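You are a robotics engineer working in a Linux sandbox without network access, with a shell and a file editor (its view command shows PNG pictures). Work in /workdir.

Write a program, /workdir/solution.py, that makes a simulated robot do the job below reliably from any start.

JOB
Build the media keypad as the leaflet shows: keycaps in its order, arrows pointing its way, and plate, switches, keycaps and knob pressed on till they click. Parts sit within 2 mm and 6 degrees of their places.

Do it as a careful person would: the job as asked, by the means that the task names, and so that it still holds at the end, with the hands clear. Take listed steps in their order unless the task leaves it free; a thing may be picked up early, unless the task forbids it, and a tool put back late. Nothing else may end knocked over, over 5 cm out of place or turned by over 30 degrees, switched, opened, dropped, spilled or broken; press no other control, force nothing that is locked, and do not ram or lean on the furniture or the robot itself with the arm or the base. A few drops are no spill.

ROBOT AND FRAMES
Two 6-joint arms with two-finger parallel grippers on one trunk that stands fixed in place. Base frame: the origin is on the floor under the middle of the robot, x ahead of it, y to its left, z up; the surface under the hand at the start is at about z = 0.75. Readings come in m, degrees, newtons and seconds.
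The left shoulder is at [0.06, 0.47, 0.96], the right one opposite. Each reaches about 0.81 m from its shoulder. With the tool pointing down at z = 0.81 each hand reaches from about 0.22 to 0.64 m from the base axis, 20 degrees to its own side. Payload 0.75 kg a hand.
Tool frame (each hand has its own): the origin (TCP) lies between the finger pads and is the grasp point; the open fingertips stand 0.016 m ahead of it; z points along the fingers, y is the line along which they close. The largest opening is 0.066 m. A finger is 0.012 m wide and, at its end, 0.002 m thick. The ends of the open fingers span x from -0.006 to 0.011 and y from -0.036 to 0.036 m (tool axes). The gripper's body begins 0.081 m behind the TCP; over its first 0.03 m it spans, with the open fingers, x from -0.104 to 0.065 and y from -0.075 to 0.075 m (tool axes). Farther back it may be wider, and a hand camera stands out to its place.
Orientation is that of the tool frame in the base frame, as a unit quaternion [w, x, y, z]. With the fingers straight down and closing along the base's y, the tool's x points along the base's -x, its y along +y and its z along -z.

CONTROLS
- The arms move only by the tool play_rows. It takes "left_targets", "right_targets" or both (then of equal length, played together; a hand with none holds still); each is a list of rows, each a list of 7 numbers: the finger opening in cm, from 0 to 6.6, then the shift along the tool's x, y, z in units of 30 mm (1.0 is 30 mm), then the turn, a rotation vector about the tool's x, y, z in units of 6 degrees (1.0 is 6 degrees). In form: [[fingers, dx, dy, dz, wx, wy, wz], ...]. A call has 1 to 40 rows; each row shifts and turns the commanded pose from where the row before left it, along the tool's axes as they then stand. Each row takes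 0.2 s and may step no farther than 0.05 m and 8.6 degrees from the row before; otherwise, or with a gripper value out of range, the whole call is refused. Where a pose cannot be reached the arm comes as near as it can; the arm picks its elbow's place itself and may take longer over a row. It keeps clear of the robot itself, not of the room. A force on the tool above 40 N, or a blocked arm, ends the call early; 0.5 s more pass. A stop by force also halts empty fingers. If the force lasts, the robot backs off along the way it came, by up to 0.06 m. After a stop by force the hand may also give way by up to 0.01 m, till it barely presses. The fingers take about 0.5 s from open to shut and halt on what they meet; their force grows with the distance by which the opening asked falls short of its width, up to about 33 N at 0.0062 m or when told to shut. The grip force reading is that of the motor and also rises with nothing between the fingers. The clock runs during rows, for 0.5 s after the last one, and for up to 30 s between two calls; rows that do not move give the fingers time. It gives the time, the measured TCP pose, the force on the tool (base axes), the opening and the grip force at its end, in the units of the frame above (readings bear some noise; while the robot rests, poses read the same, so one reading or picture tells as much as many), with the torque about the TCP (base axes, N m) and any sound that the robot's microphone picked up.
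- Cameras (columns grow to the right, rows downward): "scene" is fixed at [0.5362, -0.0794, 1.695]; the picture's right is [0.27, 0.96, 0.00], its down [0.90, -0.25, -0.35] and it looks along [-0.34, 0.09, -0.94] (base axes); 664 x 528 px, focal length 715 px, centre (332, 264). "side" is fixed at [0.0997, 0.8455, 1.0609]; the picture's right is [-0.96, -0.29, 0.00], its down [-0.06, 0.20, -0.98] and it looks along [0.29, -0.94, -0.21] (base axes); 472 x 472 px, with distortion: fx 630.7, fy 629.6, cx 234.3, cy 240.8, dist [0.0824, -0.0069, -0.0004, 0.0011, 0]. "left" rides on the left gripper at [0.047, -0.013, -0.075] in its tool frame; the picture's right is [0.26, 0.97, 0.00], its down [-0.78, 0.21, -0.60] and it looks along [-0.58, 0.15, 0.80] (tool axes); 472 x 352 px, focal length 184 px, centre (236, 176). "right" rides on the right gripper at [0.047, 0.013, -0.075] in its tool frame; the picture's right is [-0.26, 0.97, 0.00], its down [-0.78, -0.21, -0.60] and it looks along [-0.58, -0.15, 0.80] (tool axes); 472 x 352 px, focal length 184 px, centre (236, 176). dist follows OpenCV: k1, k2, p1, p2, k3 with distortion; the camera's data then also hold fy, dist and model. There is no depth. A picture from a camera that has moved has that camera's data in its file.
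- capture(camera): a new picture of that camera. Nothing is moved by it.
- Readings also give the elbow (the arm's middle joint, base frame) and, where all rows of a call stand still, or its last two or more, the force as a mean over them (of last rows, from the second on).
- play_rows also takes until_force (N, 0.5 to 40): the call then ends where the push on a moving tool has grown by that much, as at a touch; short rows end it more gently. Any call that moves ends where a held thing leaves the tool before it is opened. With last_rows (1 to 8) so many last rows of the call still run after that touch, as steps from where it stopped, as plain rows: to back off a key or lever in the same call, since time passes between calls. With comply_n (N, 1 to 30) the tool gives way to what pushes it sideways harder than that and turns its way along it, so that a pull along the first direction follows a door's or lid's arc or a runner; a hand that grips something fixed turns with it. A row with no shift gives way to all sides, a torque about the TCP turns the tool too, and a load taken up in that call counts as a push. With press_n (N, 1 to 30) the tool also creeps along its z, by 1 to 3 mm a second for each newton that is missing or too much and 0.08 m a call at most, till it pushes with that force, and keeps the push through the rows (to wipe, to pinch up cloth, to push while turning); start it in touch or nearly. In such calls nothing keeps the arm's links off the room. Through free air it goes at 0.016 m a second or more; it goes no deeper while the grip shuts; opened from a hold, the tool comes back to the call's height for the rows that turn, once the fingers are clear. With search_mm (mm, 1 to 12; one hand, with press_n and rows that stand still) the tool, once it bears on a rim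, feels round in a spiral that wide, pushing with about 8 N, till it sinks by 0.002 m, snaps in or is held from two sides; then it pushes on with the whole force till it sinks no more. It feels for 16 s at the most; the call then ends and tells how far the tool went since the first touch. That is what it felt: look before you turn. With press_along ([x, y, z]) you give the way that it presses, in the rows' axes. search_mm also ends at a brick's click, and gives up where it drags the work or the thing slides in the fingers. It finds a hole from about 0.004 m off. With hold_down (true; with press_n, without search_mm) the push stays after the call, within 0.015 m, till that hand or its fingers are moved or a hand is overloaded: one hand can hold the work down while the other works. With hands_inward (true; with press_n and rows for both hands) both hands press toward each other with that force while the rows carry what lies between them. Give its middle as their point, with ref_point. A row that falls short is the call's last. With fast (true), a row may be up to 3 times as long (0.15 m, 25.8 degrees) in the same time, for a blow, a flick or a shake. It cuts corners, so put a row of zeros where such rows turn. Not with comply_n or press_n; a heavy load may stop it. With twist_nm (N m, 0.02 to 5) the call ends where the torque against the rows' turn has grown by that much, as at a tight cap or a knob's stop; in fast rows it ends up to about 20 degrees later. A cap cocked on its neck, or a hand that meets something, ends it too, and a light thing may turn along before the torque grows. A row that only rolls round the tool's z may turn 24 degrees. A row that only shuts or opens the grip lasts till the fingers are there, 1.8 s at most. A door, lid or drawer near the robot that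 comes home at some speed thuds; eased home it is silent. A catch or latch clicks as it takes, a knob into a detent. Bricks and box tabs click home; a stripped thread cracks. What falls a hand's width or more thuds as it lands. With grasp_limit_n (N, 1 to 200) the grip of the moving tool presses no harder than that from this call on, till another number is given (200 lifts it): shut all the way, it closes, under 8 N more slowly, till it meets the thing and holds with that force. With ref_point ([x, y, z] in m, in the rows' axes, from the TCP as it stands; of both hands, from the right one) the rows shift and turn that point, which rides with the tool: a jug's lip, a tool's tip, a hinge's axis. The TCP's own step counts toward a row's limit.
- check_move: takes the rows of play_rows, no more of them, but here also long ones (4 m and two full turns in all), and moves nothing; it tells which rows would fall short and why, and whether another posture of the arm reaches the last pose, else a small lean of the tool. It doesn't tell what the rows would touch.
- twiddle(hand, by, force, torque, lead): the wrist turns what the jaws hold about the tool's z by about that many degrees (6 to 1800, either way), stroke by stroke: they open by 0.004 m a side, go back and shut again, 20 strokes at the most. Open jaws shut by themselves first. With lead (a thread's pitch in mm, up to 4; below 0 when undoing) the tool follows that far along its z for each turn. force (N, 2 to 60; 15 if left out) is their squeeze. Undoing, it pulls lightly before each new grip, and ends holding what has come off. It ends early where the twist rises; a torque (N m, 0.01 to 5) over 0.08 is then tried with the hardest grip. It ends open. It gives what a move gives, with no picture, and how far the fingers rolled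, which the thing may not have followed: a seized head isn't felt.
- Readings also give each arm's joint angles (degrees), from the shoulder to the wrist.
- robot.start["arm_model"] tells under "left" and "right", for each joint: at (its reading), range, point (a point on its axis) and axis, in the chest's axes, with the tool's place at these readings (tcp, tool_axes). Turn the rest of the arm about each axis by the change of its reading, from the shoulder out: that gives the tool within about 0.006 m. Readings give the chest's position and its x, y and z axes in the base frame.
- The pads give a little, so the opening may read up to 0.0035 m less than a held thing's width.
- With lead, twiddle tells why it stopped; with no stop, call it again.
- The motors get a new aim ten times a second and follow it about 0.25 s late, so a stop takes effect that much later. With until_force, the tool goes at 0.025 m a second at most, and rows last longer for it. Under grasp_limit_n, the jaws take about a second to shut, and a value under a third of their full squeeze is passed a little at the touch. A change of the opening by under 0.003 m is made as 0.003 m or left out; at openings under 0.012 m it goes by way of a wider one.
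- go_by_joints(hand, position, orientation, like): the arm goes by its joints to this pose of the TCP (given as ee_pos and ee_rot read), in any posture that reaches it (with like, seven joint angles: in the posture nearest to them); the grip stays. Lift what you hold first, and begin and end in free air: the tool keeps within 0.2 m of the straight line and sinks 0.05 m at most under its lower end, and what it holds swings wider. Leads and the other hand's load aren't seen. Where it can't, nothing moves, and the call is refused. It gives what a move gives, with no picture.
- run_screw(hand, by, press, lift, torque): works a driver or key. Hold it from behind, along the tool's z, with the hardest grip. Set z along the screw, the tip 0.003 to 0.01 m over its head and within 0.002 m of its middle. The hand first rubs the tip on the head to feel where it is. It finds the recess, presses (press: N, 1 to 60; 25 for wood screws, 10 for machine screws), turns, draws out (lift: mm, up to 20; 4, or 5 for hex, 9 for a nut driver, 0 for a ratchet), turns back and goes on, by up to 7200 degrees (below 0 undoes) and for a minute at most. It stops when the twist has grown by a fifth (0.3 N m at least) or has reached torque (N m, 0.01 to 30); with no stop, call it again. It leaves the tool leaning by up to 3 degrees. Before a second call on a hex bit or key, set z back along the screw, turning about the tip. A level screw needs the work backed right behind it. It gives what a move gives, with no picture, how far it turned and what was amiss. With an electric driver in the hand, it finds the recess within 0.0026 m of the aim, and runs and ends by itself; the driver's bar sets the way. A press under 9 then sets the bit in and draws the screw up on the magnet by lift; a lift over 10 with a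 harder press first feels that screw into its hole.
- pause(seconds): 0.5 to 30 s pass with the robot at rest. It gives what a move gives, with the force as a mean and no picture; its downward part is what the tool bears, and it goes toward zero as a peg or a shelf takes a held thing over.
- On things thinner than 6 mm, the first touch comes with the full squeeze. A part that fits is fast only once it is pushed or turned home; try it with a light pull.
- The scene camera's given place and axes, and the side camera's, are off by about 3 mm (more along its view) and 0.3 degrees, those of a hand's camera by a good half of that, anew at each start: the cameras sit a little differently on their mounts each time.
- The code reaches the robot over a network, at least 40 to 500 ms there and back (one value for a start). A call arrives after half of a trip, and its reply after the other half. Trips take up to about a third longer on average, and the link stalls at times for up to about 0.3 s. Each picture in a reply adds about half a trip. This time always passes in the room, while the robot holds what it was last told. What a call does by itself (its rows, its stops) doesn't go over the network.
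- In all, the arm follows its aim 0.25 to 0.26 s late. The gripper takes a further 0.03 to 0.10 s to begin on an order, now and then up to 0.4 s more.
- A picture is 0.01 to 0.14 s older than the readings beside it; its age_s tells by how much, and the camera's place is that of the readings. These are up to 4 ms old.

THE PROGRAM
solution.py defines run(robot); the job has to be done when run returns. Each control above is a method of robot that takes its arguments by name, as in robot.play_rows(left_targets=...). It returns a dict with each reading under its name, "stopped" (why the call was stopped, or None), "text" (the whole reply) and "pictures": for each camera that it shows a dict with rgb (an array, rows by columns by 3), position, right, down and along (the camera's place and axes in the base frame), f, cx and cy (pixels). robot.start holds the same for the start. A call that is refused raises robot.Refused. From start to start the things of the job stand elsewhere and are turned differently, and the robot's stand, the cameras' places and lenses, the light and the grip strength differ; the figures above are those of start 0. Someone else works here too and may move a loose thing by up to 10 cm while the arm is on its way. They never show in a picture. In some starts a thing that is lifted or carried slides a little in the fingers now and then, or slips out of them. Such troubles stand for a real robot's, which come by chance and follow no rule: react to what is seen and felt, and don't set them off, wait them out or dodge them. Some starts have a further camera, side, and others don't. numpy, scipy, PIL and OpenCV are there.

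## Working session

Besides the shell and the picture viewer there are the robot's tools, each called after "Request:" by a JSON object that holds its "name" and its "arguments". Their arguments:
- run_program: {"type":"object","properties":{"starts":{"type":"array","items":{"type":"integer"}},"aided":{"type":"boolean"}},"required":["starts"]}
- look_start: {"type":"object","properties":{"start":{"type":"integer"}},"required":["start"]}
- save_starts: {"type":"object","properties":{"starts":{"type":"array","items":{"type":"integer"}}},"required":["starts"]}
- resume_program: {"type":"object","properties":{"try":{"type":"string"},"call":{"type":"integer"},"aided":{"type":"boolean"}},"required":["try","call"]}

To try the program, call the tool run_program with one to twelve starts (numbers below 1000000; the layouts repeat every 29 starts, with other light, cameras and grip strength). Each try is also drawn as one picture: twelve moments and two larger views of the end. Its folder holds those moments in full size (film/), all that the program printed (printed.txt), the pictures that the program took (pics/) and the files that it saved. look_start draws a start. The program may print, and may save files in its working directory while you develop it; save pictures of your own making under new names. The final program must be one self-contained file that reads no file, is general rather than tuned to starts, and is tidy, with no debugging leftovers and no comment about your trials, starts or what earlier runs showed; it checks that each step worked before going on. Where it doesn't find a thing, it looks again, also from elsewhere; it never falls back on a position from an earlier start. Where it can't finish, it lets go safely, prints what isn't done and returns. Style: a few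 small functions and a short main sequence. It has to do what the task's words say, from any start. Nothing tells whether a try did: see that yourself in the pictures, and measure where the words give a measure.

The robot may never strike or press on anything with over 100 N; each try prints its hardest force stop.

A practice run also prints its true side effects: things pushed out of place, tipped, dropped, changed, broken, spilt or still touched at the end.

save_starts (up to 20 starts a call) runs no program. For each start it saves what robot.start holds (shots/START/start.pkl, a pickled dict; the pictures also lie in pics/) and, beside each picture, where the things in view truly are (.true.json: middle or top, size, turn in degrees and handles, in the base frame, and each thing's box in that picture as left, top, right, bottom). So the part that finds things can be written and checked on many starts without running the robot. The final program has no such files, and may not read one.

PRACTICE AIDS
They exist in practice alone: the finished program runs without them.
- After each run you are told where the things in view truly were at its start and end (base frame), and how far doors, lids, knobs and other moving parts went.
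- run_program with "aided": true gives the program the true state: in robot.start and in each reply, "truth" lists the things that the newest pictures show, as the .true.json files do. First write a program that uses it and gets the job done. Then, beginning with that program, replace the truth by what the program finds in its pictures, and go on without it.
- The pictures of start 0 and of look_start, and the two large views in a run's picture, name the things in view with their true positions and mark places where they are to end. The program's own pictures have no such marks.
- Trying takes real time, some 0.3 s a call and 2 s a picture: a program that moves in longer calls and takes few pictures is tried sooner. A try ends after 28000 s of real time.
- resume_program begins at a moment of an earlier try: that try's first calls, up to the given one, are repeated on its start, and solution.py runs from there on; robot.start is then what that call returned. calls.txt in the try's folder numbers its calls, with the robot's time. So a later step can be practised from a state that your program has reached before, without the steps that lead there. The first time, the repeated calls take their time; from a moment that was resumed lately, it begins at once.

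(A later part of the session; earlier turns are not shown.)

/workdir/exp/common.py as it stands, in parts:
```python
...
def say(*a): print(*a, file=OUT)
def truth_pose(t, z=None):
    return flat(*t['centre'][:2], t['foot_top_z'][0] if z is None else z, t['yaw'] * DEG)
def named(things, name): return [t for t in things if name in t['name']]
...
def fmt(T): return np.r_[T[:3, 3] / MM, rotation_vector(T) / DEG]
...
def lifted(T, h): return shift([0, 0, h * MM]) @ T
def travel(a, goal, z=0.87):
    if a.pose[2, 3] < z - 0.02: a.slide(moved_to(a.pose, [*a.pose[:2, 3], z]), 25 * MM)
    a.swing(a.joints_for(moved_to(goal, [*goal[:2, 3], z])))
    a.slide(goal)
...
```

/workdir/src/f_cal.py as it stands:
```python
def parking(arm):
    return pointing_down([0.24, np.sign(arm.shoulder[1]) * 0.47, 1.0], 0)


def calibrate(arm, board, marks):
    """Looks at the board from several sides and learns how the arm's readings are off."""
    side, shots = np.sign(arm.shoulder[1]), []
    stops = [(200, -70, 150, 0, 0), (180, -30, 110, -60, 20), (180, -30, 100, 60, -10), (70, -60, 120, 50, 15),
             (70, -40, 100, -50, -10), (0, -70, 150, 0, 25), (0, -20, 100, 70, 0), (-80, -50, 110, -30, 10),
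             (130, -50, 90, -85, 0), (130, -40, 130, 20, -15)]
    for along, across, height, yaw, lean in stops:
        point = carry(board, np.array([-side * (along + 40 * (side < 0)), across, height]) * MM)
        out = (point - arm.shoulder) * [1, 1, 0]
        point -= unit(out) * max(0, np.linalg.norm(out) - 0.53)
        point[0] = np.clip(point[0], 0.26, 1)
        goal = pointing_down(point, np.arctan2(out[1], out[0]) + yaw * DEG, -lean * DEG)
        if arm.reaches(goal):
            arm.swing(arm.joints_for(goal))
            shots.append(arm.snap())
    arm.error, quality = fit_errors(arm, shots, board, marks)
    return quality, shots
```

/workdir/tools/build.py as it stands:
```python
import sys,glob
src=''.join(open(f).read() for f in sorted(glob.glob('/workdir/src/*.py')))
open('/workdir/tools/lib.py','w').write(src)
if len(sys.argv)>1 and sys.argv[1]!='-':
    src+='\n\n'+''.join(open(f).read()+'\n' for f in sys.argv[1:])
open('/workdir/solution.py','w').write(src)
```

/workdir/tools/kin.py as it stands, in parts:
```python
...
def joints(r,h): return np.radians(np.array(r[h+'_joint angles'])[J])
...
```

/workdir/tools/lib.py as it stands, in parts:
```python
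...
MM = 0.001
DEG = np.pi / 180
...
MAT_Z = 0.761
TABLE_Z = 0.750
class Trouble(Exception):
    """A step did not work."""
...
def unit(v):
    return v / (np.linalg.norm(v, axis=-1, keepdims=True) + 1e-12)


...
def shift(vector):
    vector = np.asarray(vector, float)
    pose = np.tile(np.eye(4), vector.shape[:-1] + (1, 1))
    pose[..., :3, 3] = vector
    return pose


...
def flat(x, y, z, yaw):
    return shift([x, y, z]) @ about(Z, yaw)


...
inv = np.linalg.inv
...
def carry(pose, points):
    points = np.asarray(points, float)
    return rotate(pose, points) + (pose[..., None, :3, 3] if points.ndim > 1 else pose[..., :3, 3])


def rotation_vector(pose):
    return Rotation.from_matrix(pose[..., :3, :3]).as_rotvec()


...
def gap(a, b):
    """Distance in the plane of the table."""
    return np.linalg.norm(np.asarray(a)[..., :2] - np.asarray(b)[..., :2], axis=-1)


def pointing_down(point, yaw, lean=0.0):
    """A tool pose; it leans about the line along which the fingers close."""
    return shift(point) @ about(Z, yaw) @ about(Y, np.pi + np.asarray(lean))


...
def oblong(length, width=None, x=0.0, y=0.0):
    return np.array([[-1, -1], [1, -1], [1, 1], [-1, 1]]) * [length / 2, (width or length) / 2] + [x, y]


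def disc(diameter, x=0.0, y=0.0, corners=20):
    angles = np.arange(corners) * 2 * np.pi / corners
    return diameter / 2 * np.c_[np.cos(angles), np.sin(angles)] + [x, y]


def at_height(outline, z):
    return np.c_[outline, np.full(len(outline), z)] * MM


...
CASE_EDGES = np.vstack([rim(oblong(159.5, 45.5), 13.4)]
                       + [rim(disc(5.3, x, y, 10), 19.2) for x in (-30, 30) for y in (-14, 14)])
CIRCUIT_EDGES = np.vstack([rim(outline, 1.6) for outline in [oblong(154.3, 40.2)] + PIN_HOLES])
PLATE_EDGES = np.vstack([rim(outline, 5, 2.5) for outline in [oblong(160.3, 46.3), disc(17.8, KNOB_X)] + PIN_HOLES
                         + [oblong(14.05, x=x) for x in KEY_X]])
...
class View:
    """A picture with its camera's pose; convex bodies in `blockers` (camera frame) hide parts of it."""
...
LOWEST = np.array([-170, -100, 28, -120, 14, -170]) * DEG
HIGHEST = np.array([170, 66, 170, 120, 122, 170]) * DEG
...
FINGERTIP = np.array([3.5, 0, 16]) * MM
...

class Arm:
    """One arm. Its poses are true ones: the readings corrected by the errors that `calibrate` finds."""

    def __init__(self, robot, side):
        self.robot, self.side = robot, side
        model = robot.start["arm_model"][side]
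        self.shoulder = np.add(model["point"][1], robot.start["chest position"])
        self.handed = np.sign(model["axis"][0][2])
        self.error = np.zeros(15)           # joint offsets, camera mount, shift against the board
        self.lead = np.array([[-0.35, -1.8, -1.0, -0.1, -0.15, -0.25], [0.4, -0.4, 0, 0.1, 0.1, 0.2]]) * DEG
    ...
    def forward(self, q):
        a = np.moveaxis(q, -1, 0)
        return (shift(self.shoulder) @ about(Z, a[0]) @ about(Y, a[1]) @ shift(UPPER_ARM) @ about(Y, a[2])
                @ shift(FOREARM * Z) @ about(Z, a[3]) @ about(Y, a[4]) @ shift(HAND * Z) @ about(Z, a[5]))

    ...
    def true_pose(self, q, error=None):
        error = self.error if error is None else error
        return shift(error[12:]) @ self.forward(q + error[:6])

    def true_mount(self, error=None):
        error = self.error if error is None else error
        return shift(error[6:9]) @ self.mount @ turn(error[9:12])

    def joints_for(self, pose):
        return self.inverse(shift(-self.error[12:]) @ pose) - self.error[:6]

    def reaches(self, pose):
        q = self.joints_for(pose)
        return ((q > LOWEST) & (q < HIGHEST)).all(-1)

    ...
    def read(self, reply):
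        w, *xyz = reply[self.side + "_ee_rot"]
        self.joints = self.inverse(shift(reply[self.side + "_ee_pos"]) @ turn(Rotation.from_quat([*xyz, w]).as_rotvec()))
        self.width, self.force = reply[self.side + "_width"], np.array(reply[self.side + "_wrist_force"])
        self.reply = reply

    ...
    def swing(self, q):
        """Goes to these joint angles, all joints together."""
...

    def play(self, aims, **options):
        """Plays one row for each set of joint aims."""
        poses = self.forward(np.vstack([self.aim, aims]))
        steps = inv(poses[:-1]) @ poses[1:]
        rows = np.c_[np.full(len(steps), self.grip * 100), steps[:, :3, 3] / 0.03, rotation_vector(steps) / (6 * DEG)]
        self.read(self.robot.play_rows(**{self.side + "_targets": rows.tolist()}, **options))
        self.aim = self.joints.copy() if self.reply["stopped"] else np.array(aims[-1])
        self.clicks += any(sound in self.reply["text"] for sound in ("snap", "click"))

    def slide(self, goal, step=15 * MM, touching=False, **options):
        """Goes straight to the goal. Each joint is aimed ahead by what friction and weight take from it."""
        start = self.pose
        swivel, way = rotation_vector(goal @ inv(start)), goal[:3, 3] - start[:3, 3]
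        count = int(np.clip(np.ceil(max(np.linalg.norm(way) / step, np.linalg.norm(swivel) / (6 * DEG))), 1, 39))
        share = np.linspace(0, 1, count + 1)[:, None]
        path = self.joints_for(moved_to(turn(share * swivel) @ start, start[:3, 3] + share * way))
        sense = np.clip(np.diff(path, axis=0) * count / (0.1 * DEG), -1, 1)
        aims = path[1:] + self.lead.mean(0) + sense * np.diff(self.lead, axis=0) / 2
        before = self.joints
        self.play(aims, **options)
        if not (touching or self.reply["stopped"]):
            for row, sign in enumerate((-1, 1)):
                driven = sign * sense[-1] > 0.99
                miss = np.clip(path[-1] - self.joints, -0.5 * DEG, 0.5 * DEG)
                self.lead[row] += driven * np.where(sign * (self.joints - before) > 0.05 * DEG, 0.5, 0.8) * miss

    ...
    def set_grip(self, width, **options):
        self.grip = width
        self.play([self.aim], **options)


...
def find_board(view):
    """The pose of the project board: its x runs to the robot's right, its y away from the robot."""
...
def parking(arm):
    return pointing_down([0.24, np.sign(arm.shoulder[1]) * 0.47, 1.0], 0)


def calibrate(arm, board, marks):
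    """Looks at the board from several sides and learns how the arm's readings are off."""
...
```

View /workdir/tmp/a.png

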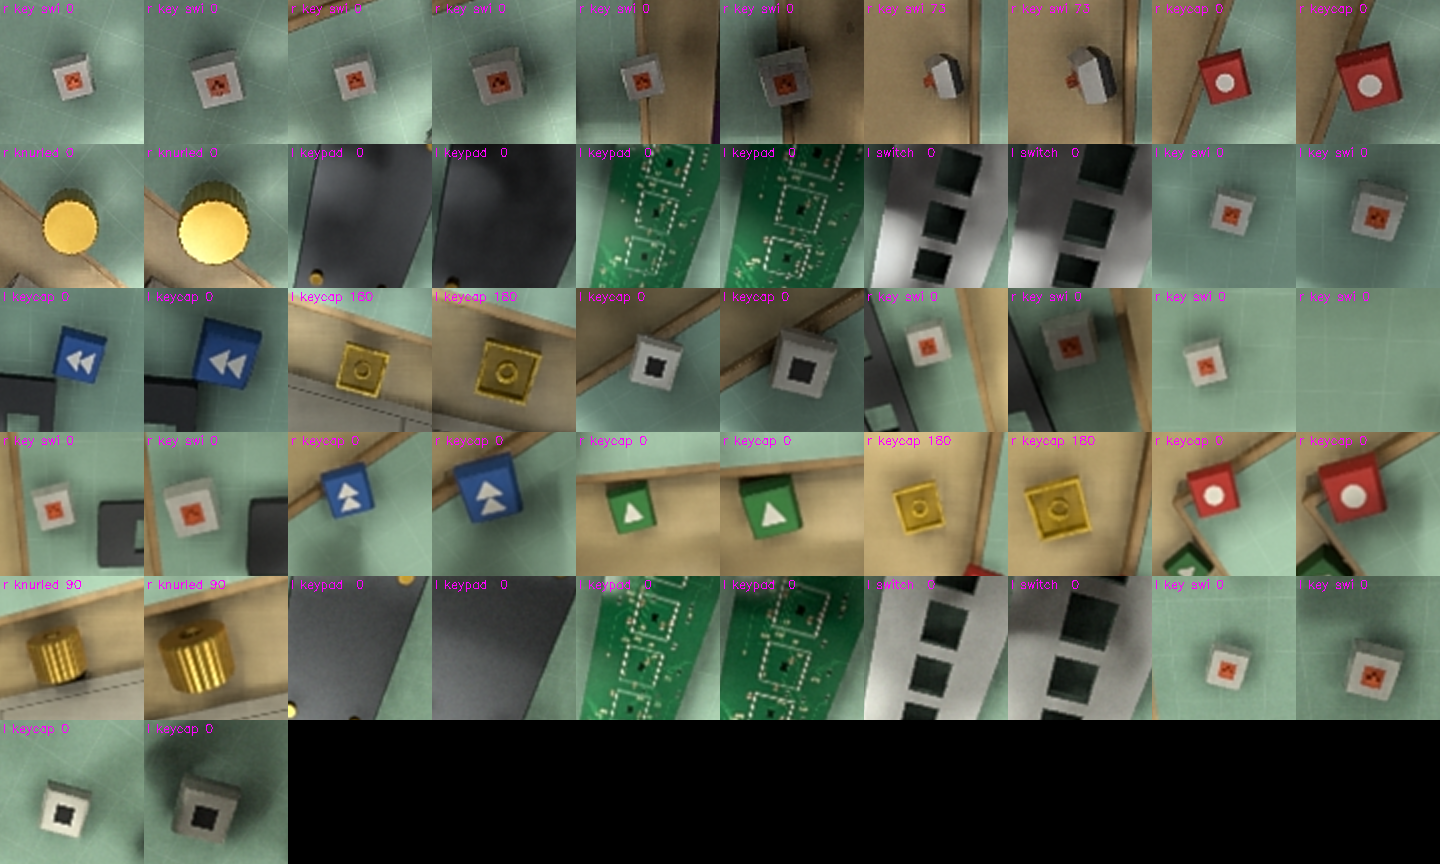

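```bash
cd /workdir; python3 - <<'E'
import re
p='src/d_arm.py'; s=open(p).read()
old=s[s.index("    def play(self, aims, **options):"):s.index("    def slide(self")]
new='''    def play(self, aims, **options):
        """Plays rows through these joint aims, with more rows between those that lie far apart."""
        path = [self.aim]
        for aim in aims:
            path += list(np.linspace(path[-1], aim, rows_needed(self.forward(np.linspace(path[-1], aim, 9))) + 1)[1:])
        for first in range(0, len(path) - 1, 40):
            poses = self.forward(np.array(path[first:first + 41]))
            steps = inv(poses[:-1]) @ poses[1:]
            rows = np.c_[np.full(len(steps), self.grip * 100), steps[:, :3, 3] / 0.03, rotation_vector(steps) / (6 * DEG)]
            self.read(self.robot.play_rows(**{self.side + "_targets": rows.tolist()}, **options))
            self.aim = self.joints.copy() if self.reply["stopped"] else path[first + len(steps)]
            self.clicks += any(sound in self.reply["text"] for sound in ("snap", "click"))
            if self.reply["stopped"]:
                break

'''
s=s.replace(old,new)
s=s.replace('''class Arm:
''','''def rows_needed(poses):
    """Into how many rows the way through these evenly spaced poses has to be split."""
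    steps = inv(poses[:-1]) @ poses[1:]
    sizes = np.linalg.norm(steps[:, :3, 3], axis=1) / (45 * MM), np.linalg.norm(rotation_vector(steps), axis=1) / (8 * DEG)
    return int(np.max(sizes) * len(steps)) + 1


class Arm:
''')
open(p,'w').write(s)
E
cat > src/e_room.py <<'E'
# ---------------------------------------------------------------- keeping clear of things

MARGINS = np.array([-2, 0, 1, 2, 3, 5, 8, 12])
LEAFLET_LEAN = 27 * DEG


def along_outline(outline, spacing):
    return np.vstack([np.linspace(a, b, int(np.linalg.norm(b - a) / spacing) + 1, endpoint=False)
                      for a, b in zip(outline, np.roll(outline, -1, 0))])


def hand_points(width):
    """Points all over a hand whose fingers stand `width` apart; those of its body lie a little outside it."""
    layers = []
    for z in (16, 12, 8, 4, 0, -7, -14, -22, -31, -40, -60):
        back, front, thick = [np.interp(z, (-40, -20, 16), sizes) for sizes in ((-22, -14, -1.5), (31, 16, 8.5), (31, 18, 2))]
        layers += [(oblong(front - back, thick, (front + back) / 2, side * (width / MM + thick) / 2), z, 9 - z / 2)
                   for side in (-1, 1)]
    for outline, levels in ((oblong(58, 158), (-77, -102)), (oblong(28, 56, 55), (-66, -92)),
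                            (oblong(60, 70, -78), (-91, -138)), (disc(100, corners=12), (-130, -170, -220))):
        layers += [(outline, z, 16) for z in levels]
    return np.vstack([at_height(along_outline(outline, max(spacing, 5)), z) for outline, z, spacing in layers])


class Relief:
    """How high things stand around the board, with their outlines widened by each of MARGINS (mm)."""

    ORIGIN = np.array([450, 600])

    def __init__(self, board, leaflet, blocks):
        self.to_board = inv(board)
        x, y = np.meshgrid(np.arange(-450, 600) * MM, np.arange(-600, 400) * MM)
        (ax, ay, _, a), (bx, by, _, b) = (inv(leaflet) @ board)[:2]
        behind, beside = bx * x + by * y + b, abs(ax * x + ay * y + a)
        height = (TABLE_Z + (beside < 0.215) * np.clip(behind / np.tan(LEAFLET_LEAN), 0, 0.27)).astype(np.float32)
        for pose, outline, top in blocks:
            cover = np.zeros(height.shape, np.uint8)
            cv2.fillConvexPoly(cover, self.cells(carry(pose, at_height(outline, 0))), 1)
            np.maximum(height, pose[2, 3] + top * MM, out=height, where=cover > 0)
        self.heights = [(cv2.dilate if margin > 0 else cv2.erode)(height, cv2.getStructuringElement(
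            cv2.MORPH_ELLIPSE if margin < 5 else cv2.MORPH_RECT, (2 * abs(margin) + 1,) * 2)) for margin in MARGINS]

    def cells(self, points):
        return (carry(self.to_board, points)[..., :2] / MM + self.ORIGIN + 0.5).astype(np.int32)

    def room(self, points):
        """The widest margin that each set of points keeps, or -9 where it runs into something."""
        column, row = np.moveaxis(self.cells(points).clip(0, [1049, 999]), -1, 0)
        free = sum((points[..., 2] > height.take(row * 1050 + column)).all(-1) for height in self.heights)
        return np.r_[-9, MARGINS][free]


def travel(arm, goal, relief, load=np.zeros((0, 3))):
    """Takes the hand and its `load` (points in the tool frame) to the goal, as low as is safe."""
    points, routes = np.vstack([hand_points(arm.grip), load]), []
    for rise, pull in ((0, 0), (15, 0), (35, 0), (35, 40), (70, 20), (70, 90), (120, 60), (120, 150)):
        raised = [shift(rise * MM * Z + pull * MM * unit(arm.shoulder - pose[:3, 3])) @ pose for pose in (arm.pose, goal)]
        stops = np.clip([arm.joints, *arm.joints_for(np.array(raised + [goal]))], LOWEST, HIGHEST)
        path = np.vstack([np.linspace(a, b, count) for a, b, count in zip(stops, stops[1:], (5, 30, 5))])
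        rooms = [relief.room(carry(arm.true_pose(path), points) - sag * MM * Z) for sag in (2, 12)]
        routes.append((np.sum((12 - np.array(rooms)) ** 2 * [[4], [1]]) + rise + pull, rise, stops))
    _, rise, stops = min(routes, key=lambda route: route[0])
    arm.play(stops[1 if rise else 3:] + arm.lead.mean(0))
    if arm.reply["stopped"]:
        raise Trouble(f"the {arm.side} hand was stopped on its way: {arm.reply['stopped']}")


E
git init -q . 2>/dev/null; mv src/e_bench.py src/f_bench.py; mv src/f_cal.py src/g_cal.py
cat > exp/c1.py <<'E'
def main(robot):
    S = setup2(robot)
def setup2(robot):
    A = dict(left=Arm(robot, 'left'), right=Arm(robot, 'right')); things = list(robot.start['truth'])
    for a in A.values(): a.swing(a.joints_for(parking(a)))
    r = robot.capture(camera='scene'); scene = r['pictures']['scene']; board, q = find_board(View(scene))
    seen = r['truth']; things = seen + [t for t in things if not any(t['name'] == o['name'] and gap(t['centre'], o['centre']) < .008 for o in seen)]
    log = dict(start=robot.start, scene=scene, things=things, board=board, cal={}, err={}, close=[])
    pickle.dump(log, open('log.pkl', 'wb'))
    b = named(things, 'project'); fix = board @ inv(truth_pose(b[0], MAT_Z)) if b else np.eye(4); log['fix'] = fix
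    P = [fix @ truth_pose(named(things, n)[0], z) for n, z in (('case', MAT_Z), ('circuit', MAT_Z + .008), ('plate', MAT_Z + .008))]
    l = named(things, 'leaflet'); leaflet = fix @ truth_pose(l[0], MAT_Z) @ shift([0, -.0965, 0]) if l else board @ shift([0, .125, 0])
    small = [t for t in things if t['name'] in ('keycap', 'key switch', 'knurled knob')]
    blocks = [(board, oblong(590, 210), 0), (board, oblong(190, 28, 165, -55), 6.2), (shift([0, 0, 0]), oblong(346, 1600), 838), (board, oblong(900, 200, 0, 255), 35)] + [(p, oblong(160, 46), 25) for p in P]
    blocks += [(fix @ shift(t['centre']), disc(24), 9) for t in small]
    t0 = time.process_time(); relief = Relief(board, leaflet, blocks); say('relief', time.process_time() - t0, len(hand_points(.03)))
    for h, a in A.items():
        q, log['cal'][h] = calibrate(a, board, list(zip((CASE_EDGES, CIRCUIT_EDGES, PLATE_EDGES), P))); say(h, q, a.error[:6] / DEG, a.error[6:9] / MM, a.error[12:] / MM); log['err'][h] = a.error
        a.set_grip(0.045)
        for t in small:
            c = carry(fix, t['centre'])
            if (gap(c, A['left'].shoulder) < max(0.56, gap(c, A['right'].shoulder))) != (h == 'left'): continue
            dirs = []; shots = []
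            for k in range(3 if t['tilt'] > 3 else 2):
                yaw, lean = [g.ravel() * DEG for g in np.meshgrid(np.arange(0, 360, 15), (-40, -20, 0, 20, 40))]
                poses = pointing_down(c, yaw, lean) @ shift(-np.array([8, 0, 50]) * MM)
                d = unit((poses @ a.true_mount())[:, :3, 3] - c)
                cost = abs(a.joints_for(poses) - a.joints).max(1) + 100 * ~a.reaches(poses) + (12 - relief.room(carry(poses, hand_points(a.grip)) - .01 * Z))
                cost += 8 * np.maximum(0, np.arccos(d[:, 2]) - (25 if k == 0 else 45) * DEG)
                for o in dirs: cost += 8 * np.maximum(0, (40 if t['tilt'] > 3 else 20) * DEG - np.arccos(np.clip(d @ o, -1, 1)))
                i = np.argmin(cost); t0 = time.process_time(); travel_(a, poses[i], relief); dirs.append(d[i])
                r = robot.capture(camera=h); shots.append((r['pictures'][h], a.joints, a.width)); now = [o for o in r['truth'] if o['name'] == t['name'] and gap(o['centre'], t['centre']) < .003]
                say(t['name'], t['tilt'], 'cost %.1f' % cost[i], yaw[i] / DEG, lean[i] / DEG, 't%.0f' % a.reply['time'], fmt(inv(poses[i]) @ a.pose), len(now), 'cpu %.2f' % (time.process_time() - t0))
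            log['close'].append((h, t, shots, len(now)))
        travel_(a, parking(a), relief); pickle.dump(log, open('log.pkl', 'wb'))
E
sed -i 's/^def travel(a, goal, z=0.87):/travel_ = travel\ndef travel(a, goal, z=0.87):/' exp/common.py
python3 tools/build.py exp/common.py exp/c1.py; cd tools; python3 - <<'E'
from lib import *
import time
B=flat(.4,.1,MAT_Z,-np.pi/2); t=time.time(); r=Relief(B,B@shift([0,.13,0]),[(B,oblong(590,210),0)]*25); print(time.time()-t,len(hand_points(.03)))
yaw, lean = [g.ravel() * DEG for g in np.meshgrid(np.arange(0, 360, 90), np.arange(-60,61,5))]
P=pointing_down(carry(B,[0,0,.006]),yaw,lean)@shift(-FINGERTIP); t=time.time(); print(r.room(carry(P,hand_points(.03))).reshape(-1,4).T); print(time.time()-t)
E
```

```text
0.08947324752807617 360
[[-2 -2 12 12 12 12 12 12 12 12 12 12 12 12 12 12 12 12  3 -9 -9 -9 -9 -9
  -9]
 [-9 -9 12 12 12 12 12 12 12 12 12 12 12 12 12 12 12 12 12 12 12 12 -9 -9
  -9]
 [-9 -9 -9  5 12 12 12 12 12 12 12 12 12 12 12 12 12 12 12 12 12 12 12 -9
  -9]
 [-9 -9 12 12 12 12 12 12 12 12 12 12 12 12 12 12 12 12 12 12 12 12 -9 -9
  -9]]
0.005048513412475586
```

Request:
{"name": "run_program", "arguments": {"starts": [31,49], "aided": true}}

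```text
start 31: the program ran to its end; ended at 153 s after 101 calls; force stops 0; side effects: none; picture: runs/025_start31/film.png
truly, at the start (base frame, m): keypad case middle [0.453, 0.142, 0.774], turned -100.0 degrees; keypad circuit board middle [0.435, 0.355, 0.779], turned -90.0 degrees; switch plate middle [0.345, 0.355, 0.771], turned -90.0 degrees; key switch middle [0.491, -0.04, 0.768], turned -176.0 degrees; key switch middle [0.272, -0.104, 0.757], turned 23.0 degrees; key switch middle [0.27, -0.009, 0.757], turned 169.0 degrees; key switch middle [0.337, -0.157, 0.757], turned 146.0 degrees; key switch middle [0.428, 0.029, 0.768], turned -14.0 degrees; keycap middle [0.26, -0.063, 0.754], turned 179.0 degrees; keycap middle [0.446, -0.098, 0.765], turned 44.0 degrees; keycap middle [0.305, 0.113, 0.765], turned -90.0 degrees; keycap middle [0.365, -0.101, 0.765], turned 93.0 degrees; keycap middle [0.395, -0.057, 0.765], turned 43.0 degrees; knurled knob middle [0.506, -0.137, 0.763], turned 84.0 degrees; project board middle [0.39, 0.16, 0.759], turned -90.0 degrees; leaflet middle [0.618, 0.16, 0.883], turned -90.0 degrees
truly, at the end (base frame, m): keypad case middle [0.453, 0.142, 0.774], turned -100.0 degrees; keypad circuit board middle [0.435, 0.355, 0.779], turned -90.0 degrees; switch plate middle [0.345, 0.355, 0.771], turned -90.0 degrees; key switch middle [0.491, -0.04, 0.768], turned -176.0 degrees; key switch middle [0.272, -0.104, 0.757], turned 23.0 degrees; key switch middle [0.27, -0.009, 0.757], turned 169.0 degrees; key switch middle [0.337, -0.157, 0.757], turned 146.0 degrees; key switch middle [0.428, 0.029, 0.768], turned -14.0 degrees; keycap middle [0.26, -0.063, 0.754], turned 179.0 degrees;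 keycap middle [0.446, -0.098, 0.765], turned 44.0 degrees; keycap middle [0.305, 0.113, 0.765], turned -90.0 degrees; keycap middle [0.365, -0.101, 0.765], turned 93.0 degrees; keycap middle [0.395, -0.057, 0.765], turned 43.0 degrees; knurled knob middle [0.506, -0.137, 0.763], turned 84.0 degrees; steel parts dish middle [0.43, 0.56, 0.771], turned 0.0 degrees; ruler middle [0.297, 0.702, 0.751], turned -92.0 degrees

start 49: the program ran to its end; ended at 115 s after 101 calls; force stops 0; side effects: none; picture: runs/025_start49/film.png
truly, at the start (base frame, m): keypad case middle [0.435, 0.246, 0.774], turned 173.0 degrees; keypad circuit board middle [0.485, 0.405, 0.779], turned -90.0 degrees; switch plate middle [0.395, 0.405, 0.771], turned -90.0 degrees; key switch middle [0.343, 0.05, 0.768], turned 146.0 degrees; key switch middle [0.317, 0.24, 0.757], turned -144.0 degrees; key switch middle [0.556, -0.113, 0.758], turned -9.0 degrees; key switch middle [0.443, 0.184, 0.768], turned 135.0 degrees; key switch middle [0.542, 0.018, 0.768], turned 161.0 degrees; keycap middle [0.327, 0.015, 0.761], turned -112.0 degrees; keycap middle [0.345, 0.146, 0.765], turned 174.0 degrees; keycap middle [0.414, -0.081, 0.765], turned -25.0 degrees; keycap middle [0.312, -0.044, 0.754], turned 69.0 degrees; keycap middle [0.33, 0.106, 0.762], turned 47.0 degrees; knurled knob middle [0.484, -0.071, 0.769], turned -107.0 degrees; project board middle [0.44, 0.21, 0.759], turned -90.0 degrees; steel parts dish middle [0.476, 0.605, 0.771], turned -1.0 degrees
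truly, at the end (base frame, m): keypad case middle [0.435, 0.246, 0.774], turned 173.0 degrees; keypad circuit board middle [0.485, 0.405, 0.779], turned -90.0 degrees; switch plate middle [0.395, 0.405, 0.771], turned -90.0 degrees; key switch middle [0.343, 0.05, 0.768], turned 146.0 degrees; key switch middle [0.317, 0.24, 0.757], turned -144.0 degrees; key switch middle [0.556, -0.113, 0.758], turned -9.0 degrees; key switch middle [0.443, 0.184, 0.768], turned 135.0 degrees; key switch middle [0.542, 0.018, 0.768], turned 161.0 degrees; keycap middle [0.327, 0.015, 0.761], turned -112.0 degrees; keycap middle [0.345, 0.146, 0.765], turned 174.0 degrees; keycap middle [0.414, -0.081, 0.765], turned -25.0 degrees; keycap middle [0.312, -0.044, 0.754], turned 69.0 degrees; keycap middle [0.33, 0.106, 0.762], turned 47.0 degrees; knurled knob middle [0.484, -0.071, 0.769], turned -107.0 degrees; steel parts dish middle [0.476, 0.605, 0.771], turned -1.0 degrees; ruler middle [0.363, 0.752, 0.751], turned -89.0 degrees
```

```bash
cd /workdir; cat runs/025_start31/out.txt | cut -c1-150; tail -3 runs/025_start49/out.txt; du -sh runs/025_start31; df -h . | tail -1
```

```text
relief 0.081028553 360
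left 0.6682057695442869 [-0.69  0.25  0.04  1.84 -0.02  0.67] [1.17 1.5  1.77] [ 0.48 -1.63  2.24]
key switch 104 cost 0.6 345.0 0.0 t37 [ 1.72  1.16 -2.78 -0.07  0.11  0.44] 1 cpu 0.04
key switch 104 cost 1.3 59.99999999999999 40.0 t41 [ 6.54 -3.35 -3.7   0.37  0.25  1.03] 1 cpu 0.05
key switch 104 cost 1.4 75.0 -20.0 t46 [ 0.03 -2.23 -7.13  0.33  1.1   0.16] 1 cpu 0.04
key switch 0 cost 0.4 105.0 0.0 t48 [-3.14 -2.11 10.55  0.04 -1.19  0.41] 1 cpu 0.03
key switch 0 cost 0.6 105.0 20.0 t51 [-0.33  1.1   3.15 -0.27 -0.38  0.03] 1 cpu 0.03
keycap 0 cost 0.3 75.0 0.0 t54 [ 0.55 -4.35 -8.14  0.73  0.59 -0.76] 1 cpu 0.03
keycap 0 cost 0.3 59.99999999999999 -20.0 t56 [-0.65  0.11 -3.02  0.14  0.82 -0.17] 1 cpu 0.03
right 0.5992521342109667 [-0.06 -0.17 -0.62  1.2  -0.46 -3.89] [ 0.87 -0.09  0.36] [-2.66 -1.93 -1.08]
key switch 0 cost 1.1 165.0 40.0 t93 [ 4.17 -0.53 -1.51  0.25 -0.02  1.05] 1 cpu 0.03
key switch 0 cost 0.4 165.0 20.0 t95 [ 1.46 -0.05 -3.18  0.05  0.44  0.24] 1 cpu 0.04
key switch 104 cost 0.9 150.0 20.0 t98 [-0.08 -2.16 -1.81  0.17 -0.27 -0.14] 1 cpu 0.04
key switch 104 cost 0.9 150.0 -20.0 t102 [-2.53 -3.61 -7.33  0.98  0.5  -0.21] 1 cpu 0.03
key switch 104 cost 1.0 225.0 -20.0 t105 [-0.46  0.99 -3.8   0.24  0.58  0.51] 1 cpu 0.03
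key switch 104 cost 0.5 195.0 0.0 t108 [-0.48 -3.3   2.41 -0.15 -0.32 -0.79] 1 cpu 0.04
key switch 104 cost 1.1 105.0 -20.0 t111 [-1.34  0.25  1.69 -0.4   0.38 -1.06] 1 cpu 0.04
key switch 104 cost 2.2 29.999999999999996 -20.0 t115 [-1.89 -0.26  0.82  0.13  0.21  0.21] 1 cpu 0.03
keycap 180 cost 0.5 0.0 0.0 t118 [-1.33 -0.99 -4.74 -0.37 -0.7  -0.5 ] 1 cpu 0.04
keycap 180 cost 1.6 75.0 -20.0 t121 [-1.29  2.47  2.3  -0.15  0.37  0.09] 1 cpu 0.04
keycap 180 cost 1.5 150.0 -20.0 t125 [-3.3   0.53 -3.38  0.46  0.35 -0.14] 1 cpu 0.03
keycap 0 cost 0.5 180.0 0.0 t128 [-0.89 -0.37 -4.1   0.06  0.16  0.17] 1 cpu 0.03
keycap 0 cost 0.3 150.0 -20.0 t130 [-1.42  0.46 -2.85 -0.14  0.6  -0.74] 1 cpu 0.04
keycap 0 cost 0.6 150.0 0.0 t132 [-0.98 -0.33  4.72 -0.51 -0.38 -0.08] 1 cpu 0.04
keycap 0 cost 0.4 150.0 -20.0 t134 [-0.4   1.12 -3.29  0.44  0.95 -0.23] 1 cpu 0.04
keycap 0 cost 0.3 150.0 0.0 t137 [ 0.26  1.13 -4.11  0.16 -0.16 -0.24] 1 cpu 0.03
keycap 0 cost 0.3 150.0 -20.0 t139 [-0.15  1.01 -3.62  0.12  0.65  0.26] 1 cpu 0.04
knurled knob 34 cost 0.3 135.0 0.0 t141 [-2.5   1.48 -4.37 -0.03 -0.19 -0.58] 1 cpu 0.04
knurled knob 34 cost 0.7 135.0 40.0 t144 [ 3.03  0.03 -3.93  0.1  -0.5   0.12] 1 cpu 0.04
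knurled knob 34 cost 1.6 45.0 -20.0 t149 [-3.22  0.93 -3.46  0.15 -0.18 -0.98] 1 cpu 0.04
keycap 180 cost 1.6 315.0 -20.0 t108 [-4.06 -0.11 -1.36 -0.23  0.2  -0.02] 1 cpu 0.04
knurled knob 0 cost 0.5 255.0 0.0 t110 [-1.75 -0.04 -1.69 -0.14 -0.17 -0.58] 1 cpu 0.04
knurled knob 0 cost 0.6 255.0 20.0 t111 [-2.17 -1.04  6.97  0.31 -0.68  0.11] 1 cpu 0.04
42M	runs/025_start31
/dev/vda        252G  2.2G   79G   3% /
```

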